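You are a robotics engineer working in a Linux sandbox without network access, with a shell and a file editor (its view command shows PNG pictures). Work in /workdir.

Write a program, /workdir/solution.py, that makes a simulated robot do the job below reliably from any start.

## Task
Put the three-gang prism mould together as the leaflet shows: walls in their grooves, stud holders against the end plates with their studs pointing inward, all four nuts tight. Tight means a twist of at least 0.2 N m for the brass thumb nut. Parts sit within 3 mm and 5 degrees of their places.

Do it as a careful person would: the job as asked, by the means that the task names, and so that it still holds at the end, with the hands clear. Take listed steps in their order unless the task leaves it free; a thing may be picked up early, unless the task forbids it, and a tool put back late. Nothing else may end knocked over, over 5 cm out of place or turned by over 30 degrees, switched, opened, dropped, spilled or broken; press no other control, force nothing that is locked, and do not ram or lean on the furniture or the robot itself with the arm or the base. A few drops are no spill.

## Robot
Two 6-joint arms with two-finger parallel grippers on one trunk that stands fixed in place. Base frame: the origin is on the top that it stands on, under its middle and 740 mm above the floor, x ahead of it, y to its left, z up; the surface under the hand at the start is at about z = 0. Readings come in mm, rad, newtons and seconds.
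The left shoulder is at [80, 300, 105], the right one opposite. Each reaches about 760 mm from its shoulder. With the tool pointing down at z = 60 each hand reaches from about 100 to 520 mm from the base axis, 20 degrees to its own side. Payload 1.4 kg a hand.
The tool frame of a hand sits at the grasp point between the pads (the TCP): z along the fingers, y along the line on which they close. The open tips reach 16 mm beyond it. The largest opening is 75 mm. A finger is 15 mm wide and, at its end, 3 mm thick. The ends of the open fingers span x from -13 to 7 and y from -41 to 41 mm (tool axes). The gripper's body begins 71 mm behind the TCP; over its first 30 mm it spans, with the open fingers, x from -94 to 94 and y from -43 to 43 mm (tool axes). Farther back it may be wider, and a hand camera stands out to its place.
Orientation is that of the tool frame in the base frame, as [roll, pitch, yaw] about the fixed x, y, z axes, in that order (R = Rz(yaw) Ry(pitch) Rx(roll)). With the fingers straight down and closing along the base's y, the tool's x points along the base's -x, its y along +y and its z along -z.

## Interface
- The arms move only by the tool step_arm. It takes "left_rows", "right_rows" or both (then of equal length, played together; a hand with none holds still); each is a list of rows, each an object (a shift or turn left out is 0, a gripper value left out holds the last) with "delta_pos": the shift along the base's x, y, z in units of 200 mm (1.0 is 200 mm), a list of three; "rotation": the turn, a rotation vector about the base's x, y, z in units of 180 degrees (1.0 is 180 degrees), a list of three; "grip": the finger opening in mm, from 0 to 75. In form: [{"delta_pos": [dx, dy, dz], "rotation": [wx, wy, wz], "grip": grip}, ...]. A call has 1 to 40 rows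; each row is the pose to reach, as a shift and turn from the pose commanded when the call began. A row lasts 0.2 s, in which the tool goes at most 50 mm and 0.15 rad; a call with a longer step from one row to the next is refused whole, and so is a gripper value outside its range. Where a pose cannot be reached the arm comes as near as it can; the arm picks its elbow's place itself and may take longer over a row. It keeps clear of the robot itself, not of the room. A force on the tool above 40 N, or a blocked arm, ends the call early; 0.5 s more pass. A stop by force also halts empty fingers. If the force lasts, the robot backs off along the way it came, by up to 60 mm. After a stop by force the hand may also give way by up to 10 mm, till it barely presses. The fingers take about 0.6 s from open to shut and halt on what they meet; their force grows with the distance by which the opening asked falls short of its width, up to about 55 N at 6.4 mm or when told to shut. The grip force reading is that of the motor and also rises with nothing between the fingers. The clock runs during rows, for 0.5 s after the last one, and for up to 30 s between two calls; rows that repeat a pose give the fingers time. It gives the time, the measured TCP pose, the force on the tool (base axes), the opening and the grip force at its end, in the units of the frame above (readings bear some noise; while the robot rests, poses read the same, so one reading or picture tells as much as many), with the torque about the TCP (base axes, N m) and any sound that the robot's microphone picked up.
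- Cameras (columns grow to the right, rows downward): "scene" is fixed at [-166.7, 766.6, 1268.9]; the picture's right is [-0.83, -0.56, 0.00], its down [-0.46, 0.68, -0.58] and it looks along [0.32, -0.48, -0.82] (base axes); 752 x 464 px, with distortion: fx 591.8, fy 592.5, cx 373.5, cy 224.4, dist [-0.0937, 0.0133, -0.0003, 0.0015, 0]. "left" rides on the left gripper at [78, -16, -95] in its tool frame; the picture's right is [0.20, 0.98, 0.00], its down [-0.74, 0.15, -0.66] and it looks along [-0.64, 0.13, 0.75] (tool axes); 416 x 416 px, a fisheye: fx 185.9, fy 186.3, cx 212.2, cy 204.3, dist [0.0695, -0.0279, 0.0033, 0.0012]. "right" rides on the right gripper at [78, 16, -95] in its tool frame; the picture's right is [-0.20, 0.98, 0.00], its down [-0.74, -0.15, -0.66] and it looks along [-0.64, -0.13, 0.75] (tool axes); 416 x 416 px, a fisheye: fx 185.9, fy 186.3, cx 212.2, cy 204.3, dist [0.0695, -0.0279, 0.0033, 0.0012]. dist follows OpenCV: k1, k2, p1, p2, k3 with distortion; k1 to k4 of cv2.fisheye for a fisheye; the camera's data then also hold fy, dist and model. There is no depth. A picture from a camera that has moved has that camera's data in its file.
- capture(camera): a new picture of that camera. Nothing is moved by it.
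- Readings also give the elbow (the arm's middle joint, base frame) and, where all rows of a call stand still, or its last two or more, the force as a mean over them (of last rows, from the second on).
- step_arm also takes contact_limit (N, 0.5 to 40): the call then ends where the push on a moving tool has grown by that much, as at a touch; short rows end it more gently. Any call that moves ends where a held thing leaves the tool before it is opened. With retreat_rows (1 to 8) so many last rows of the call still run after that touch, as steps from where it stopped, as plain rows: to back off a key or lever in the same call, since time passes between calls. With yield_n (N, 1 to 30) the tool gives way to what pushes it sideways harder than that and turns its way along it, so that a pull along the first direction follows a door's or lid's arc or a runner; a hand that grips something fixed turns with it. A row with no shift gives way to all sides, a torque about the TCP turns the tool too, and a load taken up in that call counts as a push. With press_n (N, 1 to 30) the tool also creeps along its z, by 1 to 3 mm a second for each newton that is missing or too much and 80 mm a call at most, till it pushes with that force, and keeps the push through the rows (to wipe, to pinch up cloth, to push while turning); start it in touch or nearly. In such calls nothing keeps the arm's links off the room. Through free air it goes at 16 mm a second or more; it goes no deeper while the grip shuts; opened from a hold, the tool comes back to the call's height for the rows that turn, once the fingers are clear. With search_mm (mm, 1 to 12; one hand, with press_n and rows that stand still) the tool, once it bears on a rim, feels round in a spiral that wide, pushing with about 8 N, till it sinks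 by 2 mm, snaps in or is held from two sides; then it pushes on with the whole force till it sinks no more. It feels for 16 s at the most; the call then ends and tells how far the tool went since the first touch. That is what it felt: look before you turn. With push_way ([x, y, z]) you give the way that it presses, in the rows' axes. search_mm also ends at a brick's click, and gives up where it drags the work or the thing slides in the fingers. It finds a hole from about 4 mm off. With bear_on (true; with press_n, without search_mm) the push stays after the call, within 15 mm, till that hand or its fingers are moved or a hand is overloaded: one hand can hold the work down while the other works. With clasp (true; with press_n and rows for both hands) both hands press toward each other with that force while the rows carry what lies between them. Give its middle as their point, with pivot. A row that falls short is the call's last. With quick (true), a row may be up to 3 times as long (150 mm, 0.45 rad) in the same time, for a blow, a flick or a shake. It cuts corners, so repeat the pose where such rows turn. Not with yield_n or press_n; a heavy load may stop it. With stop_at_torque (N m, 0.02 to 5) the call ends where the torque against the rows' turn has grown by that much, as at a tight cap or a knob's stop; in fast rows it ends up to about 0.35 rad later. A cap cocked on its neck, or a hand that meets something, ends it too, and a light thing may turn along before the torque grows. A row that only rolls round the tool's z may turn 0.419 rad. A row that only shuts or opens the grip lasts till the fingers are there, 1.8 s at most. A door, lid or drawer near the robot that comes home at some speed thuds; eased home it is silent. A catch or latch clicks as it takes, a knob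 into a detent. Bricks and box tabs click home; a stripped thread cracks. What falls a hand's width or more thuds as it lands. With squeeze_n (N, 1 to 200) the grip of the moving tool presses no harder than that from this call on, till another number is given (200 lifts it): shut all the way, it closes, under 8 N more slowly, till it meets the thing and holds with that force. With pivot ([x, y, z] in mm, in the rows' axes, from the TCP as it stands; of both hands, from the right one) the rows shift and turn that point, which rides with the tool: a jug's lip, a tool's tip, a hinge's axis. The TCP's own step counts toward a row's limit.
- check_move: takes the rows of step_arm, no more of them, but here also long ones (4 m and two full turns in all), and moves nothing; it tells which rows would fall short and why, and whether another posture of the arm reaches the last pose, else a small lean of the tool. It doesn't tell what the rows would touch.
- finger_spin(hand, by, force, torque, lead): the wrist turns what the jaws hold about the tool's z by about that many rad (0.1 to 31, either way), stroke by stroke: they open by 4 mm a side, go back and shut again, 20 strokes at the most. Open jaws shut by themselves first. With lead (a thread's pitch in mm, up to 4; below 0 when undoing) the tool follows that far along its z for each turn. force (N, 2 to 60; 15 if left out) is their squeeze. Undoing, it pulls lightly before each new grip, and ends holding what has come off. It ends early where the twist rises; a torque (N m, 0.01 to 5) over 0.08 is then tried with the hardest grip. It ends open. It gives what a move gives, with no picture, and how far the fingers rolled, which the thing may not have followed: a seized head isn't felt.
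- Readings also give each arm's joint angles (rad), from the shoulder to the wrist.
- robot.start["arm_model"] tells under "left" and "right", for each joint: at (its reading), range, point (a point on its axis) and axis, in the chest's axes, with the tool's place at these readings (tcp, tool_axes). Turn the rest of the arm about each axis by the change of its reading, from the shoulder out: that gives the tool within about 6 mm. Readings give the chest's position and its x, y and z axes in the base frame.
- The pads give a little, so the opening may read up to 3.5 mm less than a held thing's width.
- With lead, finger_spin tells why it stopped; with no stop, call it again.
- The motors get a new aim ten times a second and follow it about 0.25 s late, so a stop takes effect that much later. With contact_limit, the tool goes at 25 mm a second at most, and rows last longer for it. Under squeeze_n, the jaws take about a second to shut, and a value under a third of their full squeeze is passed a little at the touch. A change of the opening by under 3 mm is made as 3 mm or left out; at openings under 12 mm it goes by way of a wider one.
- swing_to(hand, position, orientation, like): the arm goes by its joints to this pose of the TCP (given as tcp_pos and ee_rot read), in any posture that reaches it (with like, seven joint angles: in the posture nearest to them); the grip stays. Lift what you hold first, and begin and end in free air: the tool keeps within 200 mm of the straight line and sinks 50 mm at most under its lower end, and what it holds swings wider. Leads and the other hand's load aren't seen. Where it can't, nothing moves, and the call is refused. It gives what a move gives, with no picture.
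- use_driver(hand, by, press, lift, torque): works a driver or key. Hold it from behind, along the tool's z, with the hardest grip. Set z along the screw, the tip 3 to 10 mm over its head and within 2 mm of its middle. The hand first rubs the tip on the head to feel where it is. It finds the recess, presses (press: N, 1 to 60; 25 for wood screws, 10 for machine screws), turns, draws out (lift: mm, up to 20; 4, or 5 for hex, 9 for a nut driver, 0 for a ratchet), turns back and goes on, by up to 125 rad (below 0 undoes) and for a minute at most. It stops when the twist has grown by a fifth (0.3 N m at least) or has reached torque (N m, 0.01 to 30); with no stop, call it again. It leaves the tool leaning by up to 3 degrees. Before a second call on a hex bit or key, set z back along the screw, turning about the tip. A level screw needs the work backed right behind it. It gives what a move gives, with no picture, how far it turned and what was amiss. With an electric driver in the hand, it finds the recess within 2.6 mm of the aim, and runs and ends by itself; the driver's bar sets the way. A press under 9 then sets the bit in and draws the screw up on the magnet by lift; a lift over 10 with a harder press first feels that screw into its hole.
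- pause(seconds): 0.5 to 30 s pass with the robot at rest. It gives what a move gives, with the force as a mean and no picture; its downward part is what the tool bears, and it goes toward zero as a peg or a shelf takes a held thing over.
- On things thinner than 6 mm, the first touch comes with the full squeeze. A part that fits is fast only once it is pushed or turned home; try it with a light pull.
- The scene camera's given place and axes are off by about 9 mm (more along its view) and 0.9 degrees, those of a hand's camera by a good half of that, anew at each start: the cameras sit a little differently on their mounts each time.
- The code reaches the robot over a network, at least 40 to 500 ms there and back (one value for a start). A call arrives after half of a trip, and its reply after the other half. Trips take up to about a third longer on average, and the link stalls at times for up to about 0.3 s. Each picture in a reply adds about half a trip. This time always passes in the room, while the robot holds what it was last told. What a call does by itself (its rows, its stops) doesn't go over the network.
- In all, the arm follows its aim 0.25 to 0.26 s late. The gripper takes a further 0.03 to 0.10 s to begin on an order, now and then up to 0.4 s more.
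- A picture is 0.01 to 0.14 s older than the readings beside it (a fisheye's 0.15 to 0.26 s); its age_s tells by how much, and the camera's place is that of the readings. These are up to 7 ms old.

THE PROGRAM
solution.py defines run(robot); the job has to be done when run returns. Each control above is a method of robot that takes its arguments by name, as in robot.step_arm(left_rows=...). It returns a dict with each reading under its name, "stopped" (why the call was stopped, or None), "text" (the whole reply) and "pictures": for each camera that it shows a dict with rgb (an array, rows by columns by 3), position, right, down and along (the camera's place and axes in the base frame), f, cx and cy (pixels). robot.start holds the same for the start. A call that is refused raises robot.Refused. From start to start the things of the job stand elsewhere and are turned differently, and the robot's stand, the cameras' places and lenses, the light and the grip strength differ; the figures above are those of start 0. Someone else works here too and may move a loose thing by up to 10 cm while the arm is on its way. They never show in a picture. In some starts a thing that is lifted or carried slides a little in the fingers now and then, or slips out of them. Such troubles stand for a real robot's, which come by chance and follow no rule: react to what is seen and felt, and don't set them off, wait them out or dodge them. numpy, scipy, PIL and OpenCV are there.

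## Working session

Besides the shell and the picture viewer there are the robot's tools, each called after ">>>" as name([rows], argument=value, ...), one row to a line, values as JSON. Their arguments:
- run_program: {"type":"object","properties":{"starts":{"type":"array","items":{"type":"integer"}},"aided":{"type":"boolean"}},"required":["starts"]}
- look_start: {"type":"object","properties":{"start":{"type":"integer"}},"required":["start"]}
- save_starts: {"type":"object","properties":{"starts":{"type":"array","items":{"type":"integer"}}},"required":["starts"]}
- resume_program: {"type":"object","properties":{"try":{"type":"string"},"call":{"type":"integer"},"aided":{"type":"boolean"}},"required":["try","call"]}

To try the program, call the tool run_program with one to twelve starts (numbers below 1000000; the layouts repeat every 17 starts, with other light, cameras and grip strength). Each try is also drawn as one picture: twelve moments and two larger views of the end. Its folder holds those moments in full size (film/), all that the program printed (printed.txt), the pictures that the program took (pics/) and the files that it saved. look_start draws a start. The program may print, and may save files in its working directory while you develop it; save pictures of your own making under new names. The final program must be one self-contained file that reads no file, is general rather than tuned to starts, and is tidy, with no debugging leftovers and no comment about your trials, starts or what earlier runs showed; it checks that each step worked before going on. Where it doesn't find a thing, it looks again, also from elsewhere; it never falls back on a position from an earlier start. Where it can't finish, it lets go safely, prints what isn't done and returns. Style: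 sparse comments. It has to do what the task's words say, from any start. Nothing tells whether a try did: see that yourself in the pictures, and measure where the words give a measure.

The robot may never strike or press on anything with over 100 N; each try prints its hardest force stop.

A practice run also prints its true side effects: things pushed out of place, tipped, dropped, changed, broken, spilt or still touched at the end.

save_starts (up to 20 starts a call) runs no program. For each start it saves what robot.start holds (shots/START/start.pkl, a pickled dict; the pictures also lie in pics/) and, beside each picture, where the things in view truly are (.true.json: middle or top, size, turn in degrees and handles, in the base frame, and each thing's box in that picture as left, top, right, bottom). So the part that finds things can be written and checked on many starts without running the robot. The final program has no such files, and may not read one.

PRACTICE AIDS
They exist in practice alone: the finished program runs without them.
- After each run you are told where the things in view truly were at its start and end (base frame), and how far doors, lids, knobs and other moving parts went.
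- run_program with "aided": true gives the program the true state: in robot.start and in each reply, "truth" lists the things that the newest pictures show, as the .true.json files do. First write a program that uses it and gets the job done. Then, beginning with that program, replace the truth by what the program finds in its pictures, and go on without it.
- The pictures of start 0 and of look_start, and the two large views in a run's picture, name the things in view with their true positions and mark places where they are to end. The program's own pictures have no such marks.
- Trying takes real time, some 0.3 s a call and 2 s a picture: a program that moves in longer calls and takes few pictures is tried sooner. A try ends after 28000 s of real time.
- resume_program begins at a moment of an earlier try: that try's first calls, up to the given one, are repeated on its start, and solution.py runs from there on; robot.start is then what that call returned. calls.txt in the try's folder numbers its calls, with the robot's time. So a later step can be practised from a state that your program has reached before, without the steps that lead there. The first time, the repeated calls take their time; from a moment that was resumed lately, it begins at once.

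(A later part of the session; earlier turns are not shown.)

>>> run_program(starts=[86,103,64,65,66,68,70,71,72,73,74,75])

```text
start 86: the program ran to its end; ended at 1393 s after 717 calls; force stops 0; side effects: none; picture: runs/043_start86/film.png
truly, at the start (base frame, mm): studded base plate middle [401.0, 137.0, 34.0], turned -139.0 degrees; grooved end plate middle [713.0, 519.0, 20.0], turned 61.0 degrees; grooved end plate middle [693.0, 444.0, 20.0], turned 49.0 degrees; mould wall middle [492.0, 458.0, 20.0], turned -155.0 degrees; mould wall middle [546.0, 399.0, 20.0], turned -136.0 degrees; mould wall middle [567.0, 313.0, 20.0], turned -132.0 degrees; mould wall middle [715.0, 258.0, 20.0], turned 168.0 degrees; brass stud holder middle [137.0, 232.0, 20.0], turned 159.0 degrees; brass stud holder middle [149.0, 12.0, 28.0], turned -139.0 degrees; brass stud holder middle [104.0, -28.0, 28.0], turned -139.0 degrees; brass stud holder middle [253.0, 6.0, 28.0], turned 41.0 degrees; brass stud holder middle [207.0, -33.0, 28.0], turned 41.0 degrees; blue clamp bar middle [189.0, -180.0, 5.0], turned 141.0 degrees; blue clamp bar middle [-41.0, -87.0, 5.0], turned 45.0 degrees; brass thumb nut middle [345.0, 411.0, 8.0], turned 59.0 degrees; brass thumb nut middle [234.0, 308.0, 8.0], turned -81.0 degrees
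truly, at the end (base frame, mm): studded base plate middle [401.0, 137.0, 34.0], turned -139.0 degrees; grooved end plate middle [473.0, 198.0, 30.0], turned 41.0 degrees; grooved end plate middle [329.0, 75.0, 30.0], turned -139.0 degrees; mould wall middle [451.0, 80.0, 30.0], turned -140.0 degrees; mould wall middle [417.0, 118.0, 30.0], turned -140.0 degrees; mould wall middle [385.0, 156.0, 30.0], turned -140.0 degrees; mould wall middle [352.0, 194.0, 30.0], turned -139.0 degrees; brass stud holder middle [137.0, 232.0, 20.0], turned 159.0 degrees; brass stud holder middle [492.0, 148.0, 30.0], turned -139.0 degrees; brass stud holder middle [342.0, 88.0, 30.0], turned 41.0 degrees; brass stud holder middle [459.0, 187.0, 30.0], turned -139.0 degrees; brass stud holder middle [426.0, 225.0, 30.0], turned -139.0 degrees; brass stud holder middle [375.0, 50.0, 30.0], turned 41.0 degrees; blue clamp bar middle [189.0, -180.0, 5.0], turned 141.0 degrees; blue clamp bar middle [-41.0, -87.0, 5.0], turned 45.0 degrees; brass thumb nut middle [309.0, 344.0, 8.0], turned 59.0 degrees
The mould is not finished: there is no stud holder in sight that can be brought to its place.
Not in place: 1 x stud holder
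Not in place: 2 x clamp bar
Not in place and tight: 4 x thumb nut

start 103: the program ran to its end; ended at 1302 s after 692 calls; force stops 0; side effects: none; picture: runs/043_start103/film.png
truly, at the start (base frame, mm): studded base plate middle [401.0, 137.0, 34.0], turned -139.0 degrees; grooved end plate middle [713.0, 519.0, 20.0], turned 61.0 degrees; grooved end plate middle [693.0, 444.0, 20.0], turned 49.0 degrees; mould wall middle [492.0, 458.0, 20.0], turned -155.0 degrees; mould wall middle [546.0, 399.0, 20.0], turned -136.0 degrees; mould wall middle [567.0, 313.0, 20.0], turned -132.0 degrees; mould wall middle [715.0, 258.0, 20.0], turned 168.0 degrees; brass stud holder middle [137.0, 232.0, 20.0], turned 159.0 degrees; brass stud holder middle [149.0, 12.0, 28.0], turned -139.0 degrees; brass stud holder middle [104.0, -28.0, 28.0], turned -139.0 degrees; brass stud holder middle [253.0, 6.0, 28.0], turned 41.0 degrees; brass stud holder middle [207.0, -33.0, 28.0], turned 41.0 degrees; brass stud holder middle [162.0, -72.0, 28.0], turned 41.0 degrees; blue clamp bar middle [189.0, -180.0, 5.0], turned 141.0 degrees; blue clamp bar middle [-41.0, -87.0, 5.0], turned 45.0 degrees; brass thumb nut middle [345.0, 411.0, 8.0], turned 59.0 degrees
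truly, at the end (base frame, mm): studded base plate middle [401.0, 137.0, 34.0], turned -139.0 degrees; grooved end plate middle [472.0, 199.0, 30.0], turned 41.0 degrees; grooved end plate middle [329.0, 75.0, 30.0], turned -139.0 degrees; mould wall middle [450.0, 80.0, 30.0], turned -139.0 degrees; mould wall middle [417.0, 118.0, 30.0], turned -139.0 degrees; mould wall middle [384.0, 156.0, 30.0], turned -139.0 degrees; mould wall middle [351.0, 194.0, 30.0], turned -139.0 degrees; brass stud holder middle [491.0, 149.0, 30.0], turned -139.0 degrees; brass stud holder middle [343.0, 87.0, 30.0], turned 41.0 degrees; brass stud holder middle [458.0, 187.0, 30.0], turned -139.0 degrees; brass stud holder middle [425.0, 225.0, 30.0], turned -139.0 degrees; brass stud holder middle [375.0, 50.0, 30.0], turned 41.0 degrees; blue clamp bar middle [189.0, -180.0, 5.0], turned 141.0 degrees; blue clamp bar middle [-41.0, -87.0, 5.0], turned 45.0 degrees; brass thumb nut middle [345.0, 411.0, 8.0], turned 59.0 degrees; brass thumb nut middle [272.0, 226.0, 8.0], turned -152.0 degrees
The mould is not finished: there is no stud holder in sight that can be brought to its place.
Not in place: 1 x stud holder
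Not in place: 2 x clamp bar
Not in place and tight: 4 x thumb nut

start 64: the program ran to its end; ended at 2446 s after 1111 calls; force stops 0; side effects: none; picture: runs/043_start64/film.png
truly, at the start (base frame, mm): studded base plate middle [349.0, -23.0, 34.0], turned -88.0 degrees; grooved end plate middle [318.0, 466.0, 20.0], turned -67.0 degrees; grooved end plate middle [388.0, 395.0, 20.0], turned 95.0 degrees; mould wall middle [243.0, 212.0, 20.0], turned -95.0 degrees; mould wall middle [387.0, 245.0, 20.0], turned -88.0 degrees; mould wall middle [326.0, 250.0, 20.0], turned -102.0 degrees; mould wall middle [506.0, 307.0, 20.0], turned 21.0 degrees; brass stud holder middle [276.0, -214.0, 28.0], turned -118.0 degrees; brass stud holder middle [248.0, -268.0, 28.0], turned -118.0 degrees; brass stud holder middle [220.0, -321.0, 28.0], turned -118.0 degrees; brass stud holder middle [347.0, -235.0, 28.0], turned 62.0 degrees; brass stud holder middle [319.0, -288.0, 28.0], turned 62.0 degrees; brass stud holder middle [291.0, -341.0, 28.0], turned 62.0 degrees; blue clamp bar middle [300.0, -429.0, 5.0], turned 88.0 degrees; blue clamp bar middle [284.0, -551.0, 5.0], turned 127.0 degrees; brass thumb nut middle [88.0, 117.0, 8.0], turned 102.0 degrees
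truly, at the end (base frame, mm): studded base plate middle [349.0, -23.0, 34.0], turned -88.0 degrees; grooved end plate middle [353.0, -118.0, 30.0], turned -88.0 degrees; grooved end plate middle [347.0, 72.0, 30.0], turned 92.0 degrees; mould wall middle [375.0, -23.0, 30.0], turned -88.0 degrees; mould wall middle [274.0, -26.0, 30.0], turned -88.0 degrees; mould wall middle [325.0, -24.0, 30.0], turned 92.0 degrees; mould wall middle [425.0, -21.0, 30.0], turned -88.0 degrees; brass stud holder middle [347.0, 53.0, 30.0], turned -88.0 degrees; brass stud holder middle [298.0, 51.0, 30.0], turned -88.0 degrees; brass stud holder middle [303.0, -101.0, 30.0], turned 92.0 degrees; brass stud holder middle [353.0, -100.0, 30.0], turned 92.0 degrees; brass stud holder middle [403.0, -98.0, 30.0], turned 92.0 degrees; brass stud holder middle [397.0, 54.0, 30.0], turned -88.0 degrees; blue clamp bar middle [347.0, 72.0, 55.0], turned 93.0 degrees; blue clamp bar middle [352.0, -118.0, 55.0], turned -88.0 degrees; brass thumb nut middle [403.0, -116.0, 68.0], turned 81.0 degrees
The mould is put together and its four nuts are tight.

start 65: the program ran to its end; ended at 1907 s after 1085 calls; force stops 0; side effects: none; picture: runs/043_start65/film.png
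truly, at the start (base frame, mm): studded base plate middle [341.0, -90.0, 34.0], turned -90.0 degrees; grooved end plate middle [272.0, 408.0, 20.0], turned 121.0 degrees; grooved end plate middle [281.0, 316.0, 20.0], turned 96.0 degrees; mould wall middle [115.0, 62.0, 20.0], turned -115.0 degrees; mould wall middle [265.0, 193.0, 20.0], turned -81.0 degrees; mould wall middle [323.0, 154.0, 20.0], turned -98.0 degrees; mould wall middle [508.0, 280.0, 20.0], turned -139.0 degrees; brass stud holder middle [252.0, -286.0, 28.0], turned -91.0 degrees; brass stud holder middle [252.0, -346.0, 28.0], turned -91.0 degrees; brass stud holder middle [167.0, -400.0, 20.0], turned 130.0 degrees; brass stud holder middle [324.0, -272.0, 28.0], turned 89.0 degrees; brass stud holder middle [435.0, -285.0, 20.0], turned -64.0 degrees; brass stud holder middle [444.0, -437.0, 20.0], turned -179.0 degrees; blue clamp bar middle [438.0, -524.0, 5.0], turned -86.0 degrees; blue clamp bar middle [346.0, -625.0, 5.0], turned -124.0 degrees; brass thumb nut middle [192.0, 53.0, 8.0], turned -91.0 degrees
truly, at the end (base frame, mm): studded base plate middle [341.0, -90.0, 34.0], turned -90.0 degrees; grooved end plate middle [341.0, 5.0, 30.0], turned 90.0 degrees; grooved end plate middle [342.0, -185.0, 30.0], turned -90.0 degrees; mould wall middle [266.0, -91.0, 30.0], turned 90.0 degrees; mould wall middle [366.0, -90.0, 30.0], turned 90.0 degrees; mould wall middle [417.0, -90.0, 30.0], turned 90.0 degrees; mould wall middle [316.0, -91.0, 30.0], turned 90.0 degrees; brass stud holder middle [291.0, -14.0, 30.0], turned -90.0 degrees; brass stud holder middle [291.0, -167.0, 30.0], turned 90.0 degrees; brass stud holder middle [341.0, -167.0, 30.0], turned 90.0 degrees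; brass stud holder middle [392.0, -166.0, 30.0], turned 90.0 degrees; brass stud holder middle [390.0, -14.0, 30.0], turned -90.0 degrees; brass stud holder middle [341.0, -14.0, 30.0], turned -90.0 degrees; blue clamp bar middle [341.0, 5.0, 55.0], turned -90.0 degrees; blue clamp bar middle [341.0, -185.0, 55.0], turned -90.0 degrees; brass thumb nut middle [391.0, -184.0, 68.0], turned 26.0 degrees
The mould is put together and its four nuts are tight.

start 66: the program ran to its end; ended at 2420 s after 1087 calls; force stops 0; side effects: none; picture: runs/043_start66/film.png
truly, at the start (base frame, mm): studded base plate middle [356.0, -41.0, 34.0], turned -96.0 degrees; grooved end plate middle [350.0, 480.0, 20.0], turned 41.0 degrees; grooved end plate middle [231.0, 362.0, 20.0], turned 90.0 degrees; mould wall middle [268.0, 217.0, 20.0], turned -90.0 degrees; mould wall middle [309.0, 229.0, 20.0], turned -92.0 degrees; mould wall middle [374.0, 214.0, 20.0], turned -93.0 degrees; mould wall middle [548.0, 254.0, 20.0], turned -170.0 degrees; brass stud holder middle [289.0, -234.0, 28.0], turned -86.0 degrees; brass stud holder middle [293.0, -294.0, 28.0], turned -86.0 degrees; brass stud holder middle [297.0, -354.0, 28.0], turned -86.0 degrees; brass stud holder middle [360.0, -215.0, 28.0], turned 94.0 degrees; brass stud holder middle [364.0, -275.0, 28.0], turned 94.0 degrees; brass stud holder middle [368.0, -334.0, 28.0], turned 94.0 degrees; blue clamp bar middle [231.0, -478.0, 5.0], turned -78.0 degrees; blue clamp bar middle [525.0, -510.0, 5.0], turned 152.0 degrees; brass thumb nut middle [100.0, 42.0, 8.0], turned -123.0 degrees
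truly, at the end (base frame, mm): studded base plate middle [356.0, -41.0, 34.0], turned -96.0 degrees; grooved end plate middle [366.0, 53.0, 30.0], turned 85.0 degrees; grooved end plate middle [347.0, -136.0, 30.0], turned -96.0 degrees; mould wall middle [381.0, -44.0, 30.0], turned -96.0 degrees; mould wall middle [431.0, -49.0, 30.0], turned 84.0 degrees; mould wall middle [332.0, -39.0, 30.0], turned -96.0 degrees; mould wall middle [282.0, -34.0, 30.0], turned 84.0 degrees; brass stud holder middle [414.0, 29.0, 30.0], turned -96.0 degrees; brass stud holder middle [315.0, 39.0, 30.0], turned -95.0 degrees; brass stud holder middle [364.0, 34.0, 30.0], turned -96.0 degrees; brass stud holder middle [399.0, -122.0, 30.0], turned 84.0 degrees; blue clamp bar middle [366.0, 54.0, 55.0], turned 85.0 degrees; blue clamp bar middle [346.0, -136.0, 55.0], turned 85.0 degrees; brass thumb nut middle [397.0, -141.0, 68.0], turned -95.0 degrees; brass thumb nut middle [316.0, 58.0, 68.0], turned -5.0 degrees; brass thumb nut middle [415.0, 48.0, 68.0], turned 72.0 degrees
The mould is put together and its four nuts are tight.

start 68: the program ran to its end; ended at 2287 s after 1314 calls; force stops 0; side effects: none; picture: runs/043_start68/film.png
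truly, at the start (base frame, mm): studded base plate middle [385.0, -34.0, 34.0], turned -96.0 degrees; grooved end plate middle [460.0, 462.0, 20.0], turned 65.0 degrees; grooved end plate middle [245.0, 380.0, 20.0], turned -90.0 degrees; mould wall middle [199.0, 246.0, 20.0], turned -115.0 degrees; mould wall middle [278.0, 263.0, 20.0], turned -80.0 degrees; mould wall middle [338.0, 222.0, 20.0], turned -91.0 degrees; mould wall middle [442.0, 245.0, 20.0], turned 120.0 degrees; brass stud holder middle [244.0, -222.0, 28.0], turned -93.0 degrees; brass stud holder middle [241.0, -282.0, 28.0], turned -93.0 degrees; brass stud holder middle [238.0, -342.0, 28.0], turned -93.0 degrees; brass stud holder middle [316.0, -211.0, 28.0], turned 87.0 degrees; brass stud holder middle [313.0, -271.0, 28.0], turned 87.0 degrees; brass stud holder middle [310.0, -331.0, 28.0], turned 87.0 degrees; blue clamp bar middle [388.0, -407.0, 5.0], turned -91.0 degrees; blue clamp bar middle [295.0, -561.0, 5.0], turned 117.0 degrees; brass thumb nut middle [138.0, 49.0, 8.0], turned 83.0 degrees
truly, at the end (base frame, mm): studded base plate middle [385.0, -34.0, 34.0], turned -96.0 degrees; grooved end plate middle [396.0, 60.0, 30.0], turned 84.0 degrees; grooved end plate middle [376.0, -128.0, 30.0], turned -96.0 degrees; mould wall middle [312.0, -26.0, 30.0], turned 84.0 degrees; mould wall middle [461.0, -41.0, 30.0], turned -96.0 degrees; mould wall middle [361.0, -31.0, 30.0], turned -96.0 degrees; mould wall middle [411.0, -37.0, 30.0], turned 84.0 degrees; brass stud holder middle [393.0, 41.0, 30.0], turned -96.0 degrees; brass stud holder middle [378.0, -110.0, 30.0], turned 84.0 degrees; brass stud holder middle [329.0, -104.0, 30.0], turned 84.0 degrees;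 brass stud holder middle [428.0, -115.0, 30.0], turned 84.0 degrees; brass stud holder middle [444.0, 36.0, 30.0], turned -96.0 degrees; brass stud holder middle [344.0, 47.0, 30.0], turned -96.0 degrees; blue clamp bar middle [377.0, -129.0, 55.0], turned -95.0 degrees; blue clamp bar middle [396.0, 61.0, 55.0], turned 84.0 degrees; brass thumb nut middle [345.0, 66.0, 68.0], turned -176.0 degrees
The mould is put together and its four nuts are tight.

start 70: the program ran to its end; ended at 1993 s after 1092 calls; force stops 0; side effects: none; picture: runs/043_start70/film.png
truly, at the start (base frame, mm): studded base plate middle [366.0, -28.0, 34.0], turned -95.0 degrees; grooved end plate middle [260.0, 481.0, 20.0], turned 111.0 degrees; grooved end plate middle [332.0, 383.0, 20.0], turned 76.0 degrees; mould wall middle [242.0, 239.0, 20.0], turned -71.0 degrees; mould wall middle [312.0, 236.0, 20.0], turned -91.0 degrees; mould wall middle [379.0, 222.0, 20.0], turned -88.0 degrees; mould wall middle [512.0, 271.0, 20.0], turned 41.0 degrees; brass stud holder middle [270.0, -226.0, 28.0], turned -100.0 degrees; brass stud holder middle [259.0, -285.0, 28.0], turned -100.0 degrees; brass stud holder middle [248.0, -344.0, 28.0], turned -100.0 degrees; brass stud holder middle [343.0, -225.0, 28.0], turned 80.0 degrees; brass stud holder middle [333.0, -284.0, 28.0], turned 80.0 degrees; brass stud holder middle [322.0, -343.0, 28.0], turned 80.0 degrees; blue clamp bar middle [312.0, -446.0, 5.0], turned 76.0 degrees; blue clamp bar middle [416.0, -279.0, 5.0], turned 6.0 degrees; brass thumb nut middle [117.0, 81.0, 8.0], turned -120.0 degrees
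truly, at the end (base frame, mm): studded base plate middle [366.0, -27.0, 34.0], turned -95.0 degrees; grooved end plate middle [375.0, 67.0, 30.0], turned 85.0 degrees; grooved end plate middle [358.0, -122.0, 30.0], turned -95.0 degrees; mould wall middle [391.0, -30.0, 30.0], turned -95.0 degrees; mould wall middle [342.0, -25.0, 30.0], turned -95.0 degrees; mould wall middle [292.0, -21.0, 30.0], turned -95.0 degrees; mould wall middle [442.0, -35.0, 30.0], turned -95.0 degrees; brass stud holder middle [373.0, 48.0, 30.0], turned -95.0 degrees; brass stud holder middle [324.0, 53.0, 30.0], turned -95.0 degrees; brass stud holder middle [310.0, -99.0, 30.0], turned 85.0 degrees; brass stud holder middle [410.0, -108.0, 30.0], turned 85.0 degrees; brass stud holder middle [360.0, -104.0, 30.0], turned 85.0 degrees; brass stud holder middle [423.0, 44.0, 30.0], turned -95.0 degrees; blue clamp bar middle [358.0, -122.0, 55.0], turned 85.0 degrees; blue clamp bar middle [375.0, 68.0, 55.0], turned 85.0 degrees; brass thumb nut middle [324.0, 72.0, 68.0], turned -43.0 degrees
The mould is put together and its four nuts are tight.

start 71: the program ran to its end; ended at 2613 s after 1405 calls; force stops 0; side effects: none; picture: runs/043_start71/film.png
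truly, at the start (base frame, mm): studded base plate middle [385.0, -78.0, 34.0], turned -84.0 degrees; grooved end plate middle [397.0, 420.0, 20.0], turned 52.0 degrees; grooved end plate middle [231.0, 317.0, 20.0], turned 84.0 degrees; mould wall middle [217.0, 189.0, 20.0], turned -82.0 degrees; mould wall middle [288.0, 167.0, 20.0], turned -108.0 degrees; mould wall middle [361.0, 164.0, 20.0], turned -85.0 degrees; mould wall middle [531.0, 253.0, 20.0], turned -120.0 degrees; brass stud holder middle [304.0, -280.0, 28.0], turned -88.0 degrees; brass stud holder middle [306.0, -340.0, 28.0], turned -88.0 degrees; brass stud holder middle [307.0, -400.0, 28.0], turned -88.0 degrees; brass stud holder middle [376.0, -263.0, 28.0], turned 92.0 degrees; brass stud holder middle [377.0, -323.0, 28.0], turned 92.0 degrees; brass stud holder middle [435.0, -348.0, 12.0], turned 160.0 degrees; blue clamp bar middle [443.0, -501.0, 5.0], turned -92.0 degrees; blue clamp bar middle [182.0, -573.0, 5.0], turned 7.0 degrees; brass thumb nut middle [137.0, -57.0, 8.0], turned -148.0 degrees
truly, at the end (base frame, mm): studded base plate middle [386.0, -79.0, 34.0], turned -84.0 degrees; grooved end plate middle [376.0, 15.0, 30.0], turned 96.0 degrees; grooved end plate middle [396.0, -173.0, 30.0], turned -84.0 degrees; mould wall middle [411.0, -76.0, 30.0], turned -84.0 degrees; mould wall middle [461.0, -71.0, 30.0], turned -84.0 degrees; mould wall middle [361.0, -82.0, 30.0], turned -84.0 degrees; mould wall middle [311.0, -87.0, 30.0], turned 96.0 degrees; brass stud holder middle [328.0, -9.0, 30.0], turned -84.0 degrees; brass stud holder middle [444.0, -149.0, 30.0], turned 96.0 degrees; brass stud holder middle [344.0, -160.0, 30.0], turned 96.0 degrees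; brass stud holder middle [394.0, -155.0, 30.0], turned 96.0 degrees; blue clamp bar middle [376.0, 16.0, 55.0], turned -83.0 degrees; blue clamp bar middle [395.0, -174.0, 55.0], turned 96.0 degrees; brass thumb nut middle [326.0, 10.0, 68.0], turned -63.0 degrees; brass thumb nut middle [425.0, 21.0, 68.0], turned 129.0 degrees; brass thumb nut middle [346.0, -178.0, 68.0], turned -158.0 degrees
The mould is put together and its four nuts are tight.

start 72: the program ran to its end; ended at 1992 s after 1024 calls; force stops 0; side effects: none; picture: runs/043_start72/film.png
truly, at the start (base frame, mm): studded base plate middle [323.0, -59.0, 34.0], turned -88.0 degrees; grooved end plate middle [267.0, 428.0, 20.0], turned -44.0 degrees; grooved end plate middle [248.0, 313.0, 20.0], turned 88.0 degrees; mould wall middle [190.0, 152.0, 20.0], turned -85.0 degrees; mould wall middle [274.0, 177.0, 20.0], turned -86.0 degrees; mould wall middle [318.0, 183.0, 20.0], turned -88.0 degrees; mould wall middle [403.0, 184.0, 20.0], turned -80.0 degrees; brass stud holder middle [315.0, -251.0, 28.0], turned -114.0 degrees; brass stud holder middle [291.0, -306.0, 28.0], turned -114.0 degrees; brass stud holder middle [267.0, -360.0, 28.0], turned -114.0 degrees; brass stud holder middle [387.0, -266.0, 28.0], turned 66.0 degrees; brass stud holder middle [363.0, -321.0, 28.0], turned 66.0 degrees; brass stud holder middle [338.0, -376.0, 28.0], turned 66.0 degrees; blue clamp bar middle [234.0, -616.0, 5.0], turned 103.0 degrees; blue clamp bar middle [155.0, -490.0, 5.0], turned -108.0 degrees; brass thumb nut middle [96.0, 75.0, 8.0], turned -20.0 degrees
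truly, at the end (base frame, mm): studded base plate middle [323.0, -59.0, 34.0], turned -88.0 degrees; grooved end plate middle [327.0, -154.0, 30.0], turned -88.0 degrees; grooved end plate middle [320.0, 35.0, 30.0], turned 92.0 degrees; mould wall middle [399.0, -57.0, 30.0], turned -88.0 degrees; mould wall middle [348.0, -59.0, 30.0], turned -88.0 degrees; mould wall middle [299.0, -61.0, 30.0], turned -88.0 degrees; mould wall middle [249.0, -62.0, 30.0], turned -88.0 degrees; brass stud holder middle [271.0, 15.0, 30.0], turned -88.0 degrees; brass stud holder middle [275.0, -137.0, 30.0], turned 92.0 degrees; brass stud holder middle [326.0, -136.0, 30.0], turned 92.0 degrees; brass stud holder middle [377.0, -134.0, 30.0], turned 92.0 degrees; blue clamp bar middle [326.0, -155.0, 55.0], turned 92.0 degrees; blue clamp bar middle [320.0, 35.0, 55.0], turned -87.0 degrees; brass thumb nut middle [270.0, 34.0, 68.0], turned 46.0 degrees; brass thumb nut middle [370.0, 37.0, 68.0], turned 95.0 degrees; brass thumb nut middle [277.0, -156.0, 68.0], turned 135.0 degrees
The mould is put together and its four nuts are tight.

start 73: the program ran to its end; ended at 1869 s after 1059 calls; force stops 0; side effects: none; picture: runs/043_start73/film.png
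truly, at the start (base frame, mm): studded base plate middle [366.0, -35.0, 34.0], turned -89.0 degrees; grooved end plate middle [298.0, 498.0, 20.0], turned 120.0 degrees; grooved end plate middle [415.0, 410.0, 20.0], turned 88.0 degrees; mould wall middle [187.0, 226.0, 20.0], turned -102.0 degrees; mould wall middle [297.0, 248.0, 20.0], turned -101.0 degrees; mould wall middle [370.0, 248.0, 20.0], turned -95.0 degrees; mould wall middle [466.0, 208.0, 20.0], turned -103.0 degrees; brass stud holder middle [311.0, -225.0, 28.0], turned -94.0 degrees; brass stud holder middle [307.0, -285.0, 28.0], turned -94.0 degrees; brass stud holder middle [303.0, -344.0, 28.0], turned -94.0 degrees; brass stud holder middle [384.0, -215.0, 28.0], turned 86.0 degrees; brass stud holder middle [380.0, -275.0, 28.0], turned 86.0 degrees; brass stud holder middle [410.0, -345.0, 20.0], turned 162.0 degrees; blue clamp bar middle [253.0, -431.0, 5.0], turned 96.0 degrees; blue clamp bar middle [275.0, -538.0, 5.0], turned -125.0 degrees; brass thumb nut middle [266.0, 122.0, 8.0], turned 89.0 degrees
truly, at the end (base frame, mm): studded base plate middle [366.0, -35.0, 34.0], turned -89.0 degrees; grooved end plate middle [364.0, 60.0, 30.0], turned 91.0 degrees; grooved end plate middle [368.0, -130.0, 30.0], turned -89.0 degrees; mould wall middle [291.0, -37.0, 30.0], turned -89.0 degrees; mould wall middle [391.0, -35.0, 30.0], turned -89.0 degrees; mould wall middle [441.0, -34.0, 30.0], turned -89.0 degrees; mould wall middle [341.0, -36.0, 30.0], turned 91.0 degrees; brass stud holder middle [365.0, 41.0, 30.0], turned -89.0 degrees; brass stud holder middle [314.0, 40.0, 30.0], turned -89.0 degrees; brass stud holder middle [368.0, -111.0, 30.0], turned 91.0 degrees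; brass stud holder middle [418.0, -110.0, 30.0], turned 91.0 degrees; brass stud holder middle [317.0, -112.0, 30.0], turned 91.0 degrees; blue clamp bar middle [368.0, -130.0, 55.0], turned 90.0 degrees; blue clamp bar middle [365.0, 60.0, 55.0], turned -88.0 degrees; brass thumb nut middle [314.0, 59.0, 68.0], turned 43.0 degrees; brass thumb nut middle [414.0, 61.0, 68.0], turned 29.0 degrees
The mould is put together and its four nuts are tight.

start 74: the program ran to its end; ended at 1122 s after 453 calls; force stops 0; side effects: none; picture: runs/043_start74/film.png
truly, at the start (base frame, mm): studded base plate middle [386.0, -104.0, 34.0], turned -93.0 degrees; grooved end plate middle [445.0, 369.0, 20.0], turned -120.0 degrees; grooved end plate middle [240.0, 296.0, 20.0], turned 73.0 degrees; mould wall middle [224.0, 118.0, 20.0], turned 107.0 degrees; mould wall middle [314.0, 138.0, 20.0], turned -85.0 degrees; mould wall middle [354.0, 158.0, 20.0], turned -94.0 degrees; mould wall middle [527.0, 148.0, 20.0], turned 29.0 degrees; brass stud holder middle [325.0, -323.0, 28.0], turned -104.0 degrees; brass stud holder middle [310.0, -382.0, 28.0], turned -104.0 degrees; brass stud holder middle [295.0, -440.0, 28.0], turned -104.0 degrees; brass stud holder middle [398.0, -327.0, 28.0], turned 76.0 degrees; brass stud holder middle [383.0, -385.0, 28.0], turned 76.0 degrees; brass stud holder middle [368.0, -443.0, 28.0], turned 76.0 degrees; blue clamp bar middle [320.0, -557.0, 5.0], turned 105.0 degrees; blue clamp bar middle [337.0, -644.0, 5.0], turned 93.0 degrees; brass thumb nut middle [198.0, 0.0, 8.0], turned 5.0 degrees
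truly, at the end (base frame, mm): studded base plate middle [386.0, -104.0, 34.0], turned -93.0 degrees; grooved end plate middle [381.0, -199.0, 30.0], turned -93.0 degrees; mould wall middle [201.0, 111.0, 5.0], turned 110.0 degrees; mould wall middle [461.0, -109.0, 30.0], turned -93.0 degrees; mould wall middle [411.0, -106.0, 30.0], turned 87.0 degrees; mould wall middle [361.0, -103.0, 30.0], turned -93.0 degrees; brass stud holder middle [325.0, -323.0, 28.0], turned -104.0 degrees; brass stud holder middle [310.0, -382.0, 28.0], turned -104.0 degrees; brass stud holder middle [295.0, -440.0, 28.0], turned -104.0 degrees; brass stud holder middle [398.0, -327.0, 28.0], turned 76.0 degrees; brass stud holder middle [383.0, -385.0, 28.0], turned 76.0 degrees; brass stud holder middle [368.0, -443.0, 28.0], turned 76.0 degrees; blue clamp bar middle [320.0, -557.0, 5.0], turned 105.0 degrees; blue clamp bar middle [337.0, -644.0, 5.0], turned 93.0 degrees; brass thumb nut middle [175.0, -148.0, 8.0], turned -3.0 degrees; brass thumb nut middle [207.0, -273.0, 8.0], turned -74.0 degrees
The mould is not finished: there is no wall in sight that can be brought to its place.
Not in place: 1 x wall
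Not in place: 6 x stud holder
Not in place: 2 x clamp bar
Not in place and tight: 4 x thumb nut

start 75: the program ran to its end; ended at 2489 s after 1172 calls; force stops 0; side effects: none; picture: runs/043_start75/film.png
truly, at the start (base frame, mm): studded base plate middle [387.0, -43.0, 34.0], turned -96.0 degrees; grooved end plate middle [421.0, 497.0, 20.0], turned 110.0 degrees; grooved end plate middle [269.0, 420.0, 20.0], turned 87.0 degrees; mould wall middle [247.0, 289.0, 20.0], turned -95.0 degrees; mould wall middle [331.0, 253.0, 20.0], turned -91.0 degrees; mould wall middle [374.0, 249.0, 20.0], turned -86.0 degrees; mould wall middle [466.0, 271.0, 20.0], turned 101.0 degrees; brass stud holder middle [197.0, -184.0, 20.0], turned 104.0 degrees; brass stud holder middle [252.0, -339.0, 28.0], turned -87.0 degrees; brass stud holder middle [255.0, -399.0, 28.0], turned -87.0 degrees; brass stud holder middle [320.0, -261.0, 28.0], turned 93.0 degrees; brass stud holder middle [323.0, -321.0, 28.0], turned 93.0 degrees; brass stud holder middle [326.0, -381.0, 28.0], turned 93.0 degrees; blue clamp bar middle [434.0, -468.0, 5.0], turned -28.0 degrees; blue clamp bar middle [247.0, -518.0, 5.0], turned -65.0 degrees; brass thumb nut middle [142.0, 173.0, 8.0], turned 120.0 degrees
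truly, at the end (base frame, mm): studded base plate middle [387.0, -43.0, 34.0], turned -96.0 degrees; grooved end plate middle [377.0, -138.0, 30.0], turned -96.0 degrees; grooved end plate middle [397.0, 51.0, 30.0], turned 84.0 degrees; mould wall middle [362.0, -41.0, 30.0], turned 84.0 degrees; mould wall middle [462.0, -51.0, 30.0], turned -96.0 degrees; mould wall middle [412.0, -46.0, 30.0], turned -96.0 degrees; mould wall middle [313.0, -36.0, 30.0], turned 84.0 degrees; brass stud holder middle [329.0, -114.0, 30.0], turned 84.0 degrees; brass stud holder middle [346.0, 37.0, 30.0], turned -96.0 degrees; brass stud holder middle [395.0, 32.0, 30.0], turned -96.0 degrees; brass stud holder middle [445.0, 27.0, 30.0], turned -96.0 degrees; brass stud holder middle [429.0, -124.0, 30.0], turned 84.0 degrees; brass stud holder middle [379.0, -119.0, 30.0], turned 84.0 degrees; blue clamp bar middle [377.0, -138.0, 55.0], turned 84.0 degrees; blue clamp bar middle [397.0, 51.0, 55.0], turned -95.0 degrees; brass thumb nut middle [427.0, -143.0, 68.0], turned 91.0 degrees
The mould is put together and its four nuts are tight.
```

```bash
cd /workdir; cp -r src tmp/src_043; for s in 64 65 66 68 70 71 72 73 75 86 103 74; do echo "== $s"; grep -E "TROUBLE|STOPPED|LOST|MOVED|TOWED|SET UP|CRASH|cpu" runs/043_start$s/log.txt | cut -c1-170; done
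```

```text
== 64
[523 1124s] LOST holder [ 231.39 -312.79    8.  ]
[523 1124s] TROUBLE the fingers missed the stud holder
[730 1597s] STOPPED stopped in row 10 (left hand): the torque grew by the amount asked; the commanded pose is now the measured one
[841 1847s] STOPPED stopped in row 4 (left hand): the torque grew by the amount asked; the commanded pose is now the measured one
[948 2099s] STOPPED stopped in row 5 (right hand): the torque grew by the amount asked; the commanded pose is now the measured one
[1054 2345s] STOPPED stopped in row 4 (right hand): the torque grew by the amount asked; the commanded pose is now the measured one
[1111 2446s] END cpu 195.37 real 4301.38
== 65
[722 1255s] STOPPED stopped in row 3 (right hand): the torque grew by the amount asked; the commanded pose is now the measured one
[827 1455s] STOPPED stopped in row 7 (right hand): the torque grew by the amount asked; the commanded pose is now the measured one
[939 1666s] STOPPED stopped in row 10 (right hand): the torque grew by the amount asked; the commanded pose is now the measured one
[1027 1837s] STOPPED stopped in row 3 (right hand): the torque grew by the amount asked; the commanded pose is now the measured one
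[1085 1907s] END cpu 167.97 real 3595.53
== 66
[628 1376s] TOWED [ 0.69  1.2  -0.5   0.42 -0.25 -0.04] [ 1.5 -1.1 -1.5] 29.60
[733 1623s] STOPPED stopped in row 3 (left hand): the torque grew by the amount asked; the commanded pose is now the measured one
[843 1873s] STOPPED stopped in row 5 (left hand): the torque grew by the amount asked; the commanded pose is now the measured one
[935 2087s] STOPPED stopped in row 3 (right hand): the torque grew by the amount asked; the commanded pose is now the measured one
[1030 2317s] STOPPED stopped in row 6 (right hand): the torque grew by the amount asked; the commanded pose is now the measured one
[1087 2420s] END cpu 190.76 real 4283.81
== 68
[425 740s] TROUBLE there is no room to turn a stud holder over its bay
[715 1199s] TROUBLE the clamp bar does not go in
[779 1304s] LOST bar [ 413.08 -392.84    0.  ]
[921 1576s] STOPPED stopped in row 10 (left hand): the torque grew by the amount asked; the commanded pose is now the measured one
[1057 1829s] STOPPED stopped in row 4 (left hand): the torque grew by the amount asked; the commanded pose is now the measured one
[1149 2010s] STOPPED stopped in row 3 (right hand): the torque grew by the amount asked; the commanded pose is now the measured one
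[1263 2211s] STOPPED stopped in row 6 (right hand): the torque grew by the amount asked; the commanded pose is now the measured one
[1314 2287s] END cpu 220.90 real 4218.64
== 70
[402 728s] TROUBLE there is no room to turn a stud holder over its bay
[626 1097s] LOST bar [ 312.83 -442.57    0.  ]
[726 1303s] STOPPED stopped in row 3 (left hand): the torque grew by the amount asked; the commanded pose is now the measured one
[840 1520s] STOPPED stopped in row 5 (left hand): the torque grew by the amount asked; the commanded pose is now the measured one
[934 1707s] STOPPED stopped in row 3 (right hand): the torque grew by the amount asked; the commanded pose is now the measured one
[1031 1906s] STOPPED stopped in row 4 (right hand): the torque grew by the amount asked; the commanded pose is now the measured one
[1092 1993s] END cpu 196.62 real 3811.93
== 71
[476 823s] LOST holder [ 394.9  -329.97    8.  ]
[791 1451s] TROUBLE the clamp bar does not go in
[993 1832s] STOPPED stopped in row 4 (left hand): the torque grew by the amount asked; the commanded pose is now the measured one
[1033 1889s] TROUBLE a thumb nut is out of reach
[1137 2104s] STOPPED stopped in row 3 (left hand): the torque grew by the amount asked; the commanded pose is now the measured one
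[1236 2308s] STOPPED stopped in row 3 (right hand): the torque grew by the amount asked; the commanded pose is now the measured one
[1351 2534s] STOPPED stopped in row 5 (right hand): the torque grew by the amount asked; the commanded pose is now the measured one
[1405 2613s] END cpu 255.97 real 4710.93
== 72
[444 828s] SET UP [-84. -50.] [ inf 1.97]
[668 1276s] STOPPED stopped in row 2 (left hand): the torque grew by the amount asked; the commanded pose is now the measured one
[773 1497s] STOPPED stopped in row 4 (left hand): the torque grew by the amount asked; the commanded pose is now the measured one
[866 1695s] STOPPED stopped in row 3 (right hand): the torque grew by the amount asked; the commanded pose is now the measured one
[963 1895s] STOPPED stopped in row 6 (right hand): the torque grew by the amount asked; the commanded pose is now the measured one
[1024 1992s] END cpu 154.05 real 3540.01
== 73
[681 1194s] STOPPED stopped in row 3 (left hand): the torque grew by the amount asked; the commanded pose is now the measured one
[792 1401s] STOPPED stopped in row 4 (left hand): the torque grew by the amount asked; the commanded pose is now the measured one
[886 1581s] STOPPED stopped in row 10 (right hand): the torque grew by the amount asked; the commanded pose is now the measured one
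[981 1757s] STOPPED stopped in row 3 (right hand): the torque grew by the amount asked; the commanded pose is now the measured one
[1036 1830s] SET UP [-84. -50.] [inf 1.9]
[1059 1869s] END cpu 164.09 real 3504.75
== 75
[759 1602s] STOPPED stopped in row 5 (left hand): the torque grew by the amount asked; the commanded pose is now the measured one
[882 1868s] STOPPED stopped in row 1 (left hand): the held thing left the tool; the commanded pose is now the measured one
[883 1869s] TROUBLE stopped in row 1 (left hand): the held thing left the tool; the commanded pose is now the measured one
[907 1924s] STOPPED stopped in row 5 (left hand): the torque grew by the amount asked; the commanded pose is now the measured one
[1003 2140s] STOPPED stopped in row 3 (right hand): the torque grew by the amount asked; the commanded pose is now the measured one
[1117 2392s] STOPPED stopped in row 5 (right hand): the torque grew by the amount asked; the commanded pose is now the measured one
[1172 2488s] END cpu 173.03 real 4292.90
== 86
[94 215s] TOWED [ 1.31  1.59  2.8   0.47 -0.53 -0.01] [ 3.7  2.3 -5.7] 13.90
[145 300s] TOWED [-0.36  1.36  0.84  0.39 -0.41  0.35] [-5.  -7.6 -1.3] 13.90
[303 575s] TOWED [ 1.12 -1.08  0.33 -0.35 -0.15  0.02] [ 0.3 -0.6 -3.7] 9.80
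[717 1393s] END cpu 240.82 real 2034.07
== 103
[104 252s] TOWED [-0.67  0.47 -1.09  0.05  0.16  0.34] [ 3.2 -1.5  2. ] 13.90
[147 332s] TOWED [ 1.31  2.66  1.21  0.84 -0.36 -0.25] [2.7 1.9 1.8] 13.90
[311 602s] TOWED [ 0.71 -1.56  1.17 -0.47 -0.09 -0.35] [ 1.1  1.5 -3. ] 9.90
[692 1302s] END cpu 242.60 real 1911.94
== 74
[123 325s] STOPPED stopped in row 8 (right hand): the held thing left the tool; the commanded pose is now the measured one
[124 326s] TROUBLE stopped in row 8 (right hand): the held thing left the tool; the commanded pose is now the measured one
[124 326s] LOST end [243.23 -75.9   45.46]
[225 521s] STOPPED stopped in row 5 (right hand): the held thing left the tool; the commanded pose is now the measured one
[226 522s] TROUBLE stopped in row 5 (right hand): the held thing left the tool; the commanded pose is now the measured one
[226 522s] LOST wall [223.5  134.93 124.72]
[453 1122s] END cpu 211.28 real 1436.94
```

```bash
cd /workdir; grep -E "PLAN|TROUBLE|RESULT|LOST|found|CHECKPOINT|route|review|set down|closed" runs/043_start74/log.txt | cut -c1-190 | sed -n '20,140p'
```

```text
[34 82s] route left 2 7.93 0
[36 86s] route left 2 11.31 0
[38 91s] route left 2 11.12 0
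[40 97s] route left 2 12.00 0
[42 101s] route left 2 12.00 0
[44 108s] route left 2 12.00 0
[46 111s] route left 2 12.00 0
[48 114s] route left 2 9.02 0
[50 118s] route left 2 12.00 0
[52 122s] route left 2 7.98 0
[53 126s] route right 2 12.00 0
[55 129s] route right 2 12.00 0
[57 132s] route right 2 12.00 0
[59 136s] route right 2 12.00 0
[61 143s] route right 2 12.00 0
[62 149s] route left 2 8.73 0
[64 152s] route left 2 12.00 0
[66 155s] route left 2 12.00 0
[68 161s] route left 2 7.98 0
[69 167s] route right 2 11.43 0
[71 171s] route right 2 12.00 0
[73 175s] route right 2 12.00 0
[75 181s] route right 2 12.00 0
[76 186s] route left 2 7.85 0
[78 190s] route left 2 12.00 0
[80 193s] route left 6 -5.02 45
[84 205s] route left 2 11.26 0
[86 213s] route left 6 3.18 4
[90 222s] route left 2 12.00 0
[92 231s] found wall [307. 142.   0.]
[92 231s] found wall [347. 164.   0.]
[92 231s] found nut [191.   3.   0.]
[92 231s] found nut [ 170. -146.    0.]
[92 231s] found nut [ 202. -274.    0.]
[92 231s] found nut [191. -61.   0.]
[92 231s] found holder [ 357. -449.    8.]
[92 231s] found wall [217. 122.   0.]
[92 231s] found holder [ 372. -391.    8.]
[92 231s] found wall [517. 155.   0.]
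[92 231s] found bar [ 311. -559.    0.]
[92 231s] found bar [ 328. -646.    0.]
[92 231s] found holder [ 304. -373.    8.]
[92 231s] found holder [ 287. -432.    8.]
[92 231s] found holder [ 388. -332.    8.]
[92 231s] found end [232. 302.   0.]
[92 231s] found end [436. 375.   0.]
[92 231s] found holder [ 319. -314.    8.]
[92 231s] CHECKPOINT 92
[92 231s] PLAN end 8.06 left [436.33 374.86   0.  ] [ 0.21  0.   -0.98] [230. -90.   0.] False [ inf  inf 8.06 8.2 ]
[93 263s] route left 2 5.75 0
[95 268s] review end True 0.87 [0.84, 0.58] 161.54 [ 0.14  0.83 -1.25]
[100 276s] closed 13.80 52.40
[102 279s] route left 4 1.50 2
[106 289s] review nut False 0.54 [0.81] 36.25 [2.   1.37 2.99]
[106 289s] review nut False 0.47 [0.85] 59.34 [0.08 2.19 1.6 ]
[106 289s] review nut False 1.00 [0.82] 52.06 [1.84 2.43 2.81]
[110 297s] set down [ 1.13 -2.5   0.23 -0.86 -0.27 -0.13]
[112 301s] CHECKPOINT 112
[112 301s] PLAN end 3.26 right [231.13 -92.5    0.  ] [-0.21  0.   -0.98] [384.55  -5.27  10.  ] True [3.26  inf]
[113 303s] route left 2 1.50 0
[114 308s] route right 2 7.81 0
[116 314s] review nut False 0.36 [0.85] 31.31 [-2.35  1.86  2.52]
[116 314s] review nut False 0.97 [0.85] 42.57 [-0.65  1.09  3.71]
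[116 314s] review nut False 1.00 [0.92] 56.13 [-1.8  -0.76  4.21]
[116 314s] review end True 0.89 [0.78, 0.67] 163.61 [0.85 2.65 1.36]
[122 323s] closed 13.90 53.00
[124 326s] TROUBLE stopped in row 8 (right hand): the held thing left the tool; the commanded pose is now the measured one
[124 326s] CHECKPOINT 124
[124 326s] LOST end [243.23 -75.9   45.46]
[125 328s] route right 2 12.00 0
[127 334s] route right 2 12.00 0
[129 338s] found end [234. -89.   0.]
[129 338s] PLAN end 6.31 right [234.19 -89.47   0.  ] [-0.21  0.   -0.98] [384.55  -5.27  10.  ] True [6.31  inf]
[130 341s] route right 2 7.81 0
[132 344s] review nut False 0.57 [0.9] 44.51 [-0.19  0.45  2.17]
[132 344s] review nut False 0.93 [0.85] 41.72 [ 0.18 -0.25  3.78]
[132 344s] review nut False 1.00 [0.91] 56.39 [ 0.17 -0.46  4.54]
[132 344s] review end True 0.89 [0.79, 0.68] 165.60 [-0.56  1.85  1.79]
[139 354s] closed 13.80 53.20
[141 357s] route right 4 1.48 1
[151 380s] RESULT end 0 0 [ 0.36 -0.65 -0.01] [-0.19 -1.21  0.26]
[154 385s] CHECKPOINT 154
[154 385s] PLAN end 8.46 left [232.48 301.7    0.  ] [ 0.1  -0.   -0.99] [140. -60.   0.] False [ inf 8.46]
[155 388s] route right 2 1.50 0
[156 393s] route left 2 7.17 0
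[158 396s] review wall False 0.57 [0.88] 84.25 [-2.59 -1.61 -1.22]
[158 396s] review end True 1.00 [0.84, 0.64] 161.74 [-1.03 -3.11 -1.04]
[164 406s] closed 13.90 53.70
[166 408s] route left 4 1.50 1
[170 417s] review nut False 1.00 [0.83] 46.14 [ 0.67 -2.18  3.59]
[170 417s] review nut False 1.00 [0.84] 50.85 [-0.43  1.02  3.15]
[174 425s] set down [-0.15 -0.42  1.74 -0.48  0.5  -0.01]
[176 429s] CHECKPOINT 176
[176 429s] PLAN end 3.06 right [139.85 -60.42   0.  ] [ 0.1   0.   -0.99] [ 375.98 -195.08   10.  ] True [3.06]
[177 430s] route left 2 1.50 0
[178 436s] route right 2 7.83 0
[180 441s] review nut False 1.00 [0.89] 40.36 [-0.56  2.17  3.07]
[180 441s] review nut False 1.00 [0.92] 53.12 [-0.18  1.39  4.43]
[180 441s] review end True 0.94 [0.85, 0.61] 155.11 [1.32 4.31 2.49]
[191 457s] closed 13.80 53.20
[193 460s] route right 4 0.16 1
[207 490s] RESULT end 0 0 [-0.04  0.51  0.14] [ 0.67  0.01 -0.39]
[210 494s] CHECKPOINT 210
[210 494s] PLAN wall 4.29 right [214.37 120.4    0.  ] [ 0.21  0.   -0.98] [ 455.19 -103.56   10.  ] True [ 4.29 13.96  6.65   inf]
[211 497s] route right 4 1.50 2
[215 505s] review wall False 0.53 [0.76] 108.04 [0.72 2.28 4.84]
[215 505s] review wall True 0.78 [0.91] 75.85 [3.69 4.13 3.56]
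[222 515s] closed 9.80 53.10
[224 517s] route right 4 1.50 2
[226 522s] TROUBLE stopped in row 5 (right hand): the held thing left the tool; the commanded pose is now the measured one
[226 522s] CHECKPOINT 226
[226 522s] LOST wall [223.5  134.93 124.72]
[227 524s] route right 2 12.00 0
[229 526s] route right 2 12.00 0
[231 532s] found wall [213. 124.  19.]
[231 532s] PLAN wall 8.74 right [307.37 144.47   0.  ] [ 0.41  0.   -0.91] [ 455.19 -103.56   10.  ] True [ 8.74 16.39   inf   inf  9.3   9.93 10.88]
[232 541s] route right 2 7.77 0
[234 544s] review wall False 0.54 [0.81] 91.69 [ 2.12 -0.54  1.03]
[234 544s] review wall True 0.54 [0.87] 80.56 [ 1.45 -0.84  1.01]
[245 559s] closed 9.80 53.00
[247 562s] route right 4 0.62 2
```

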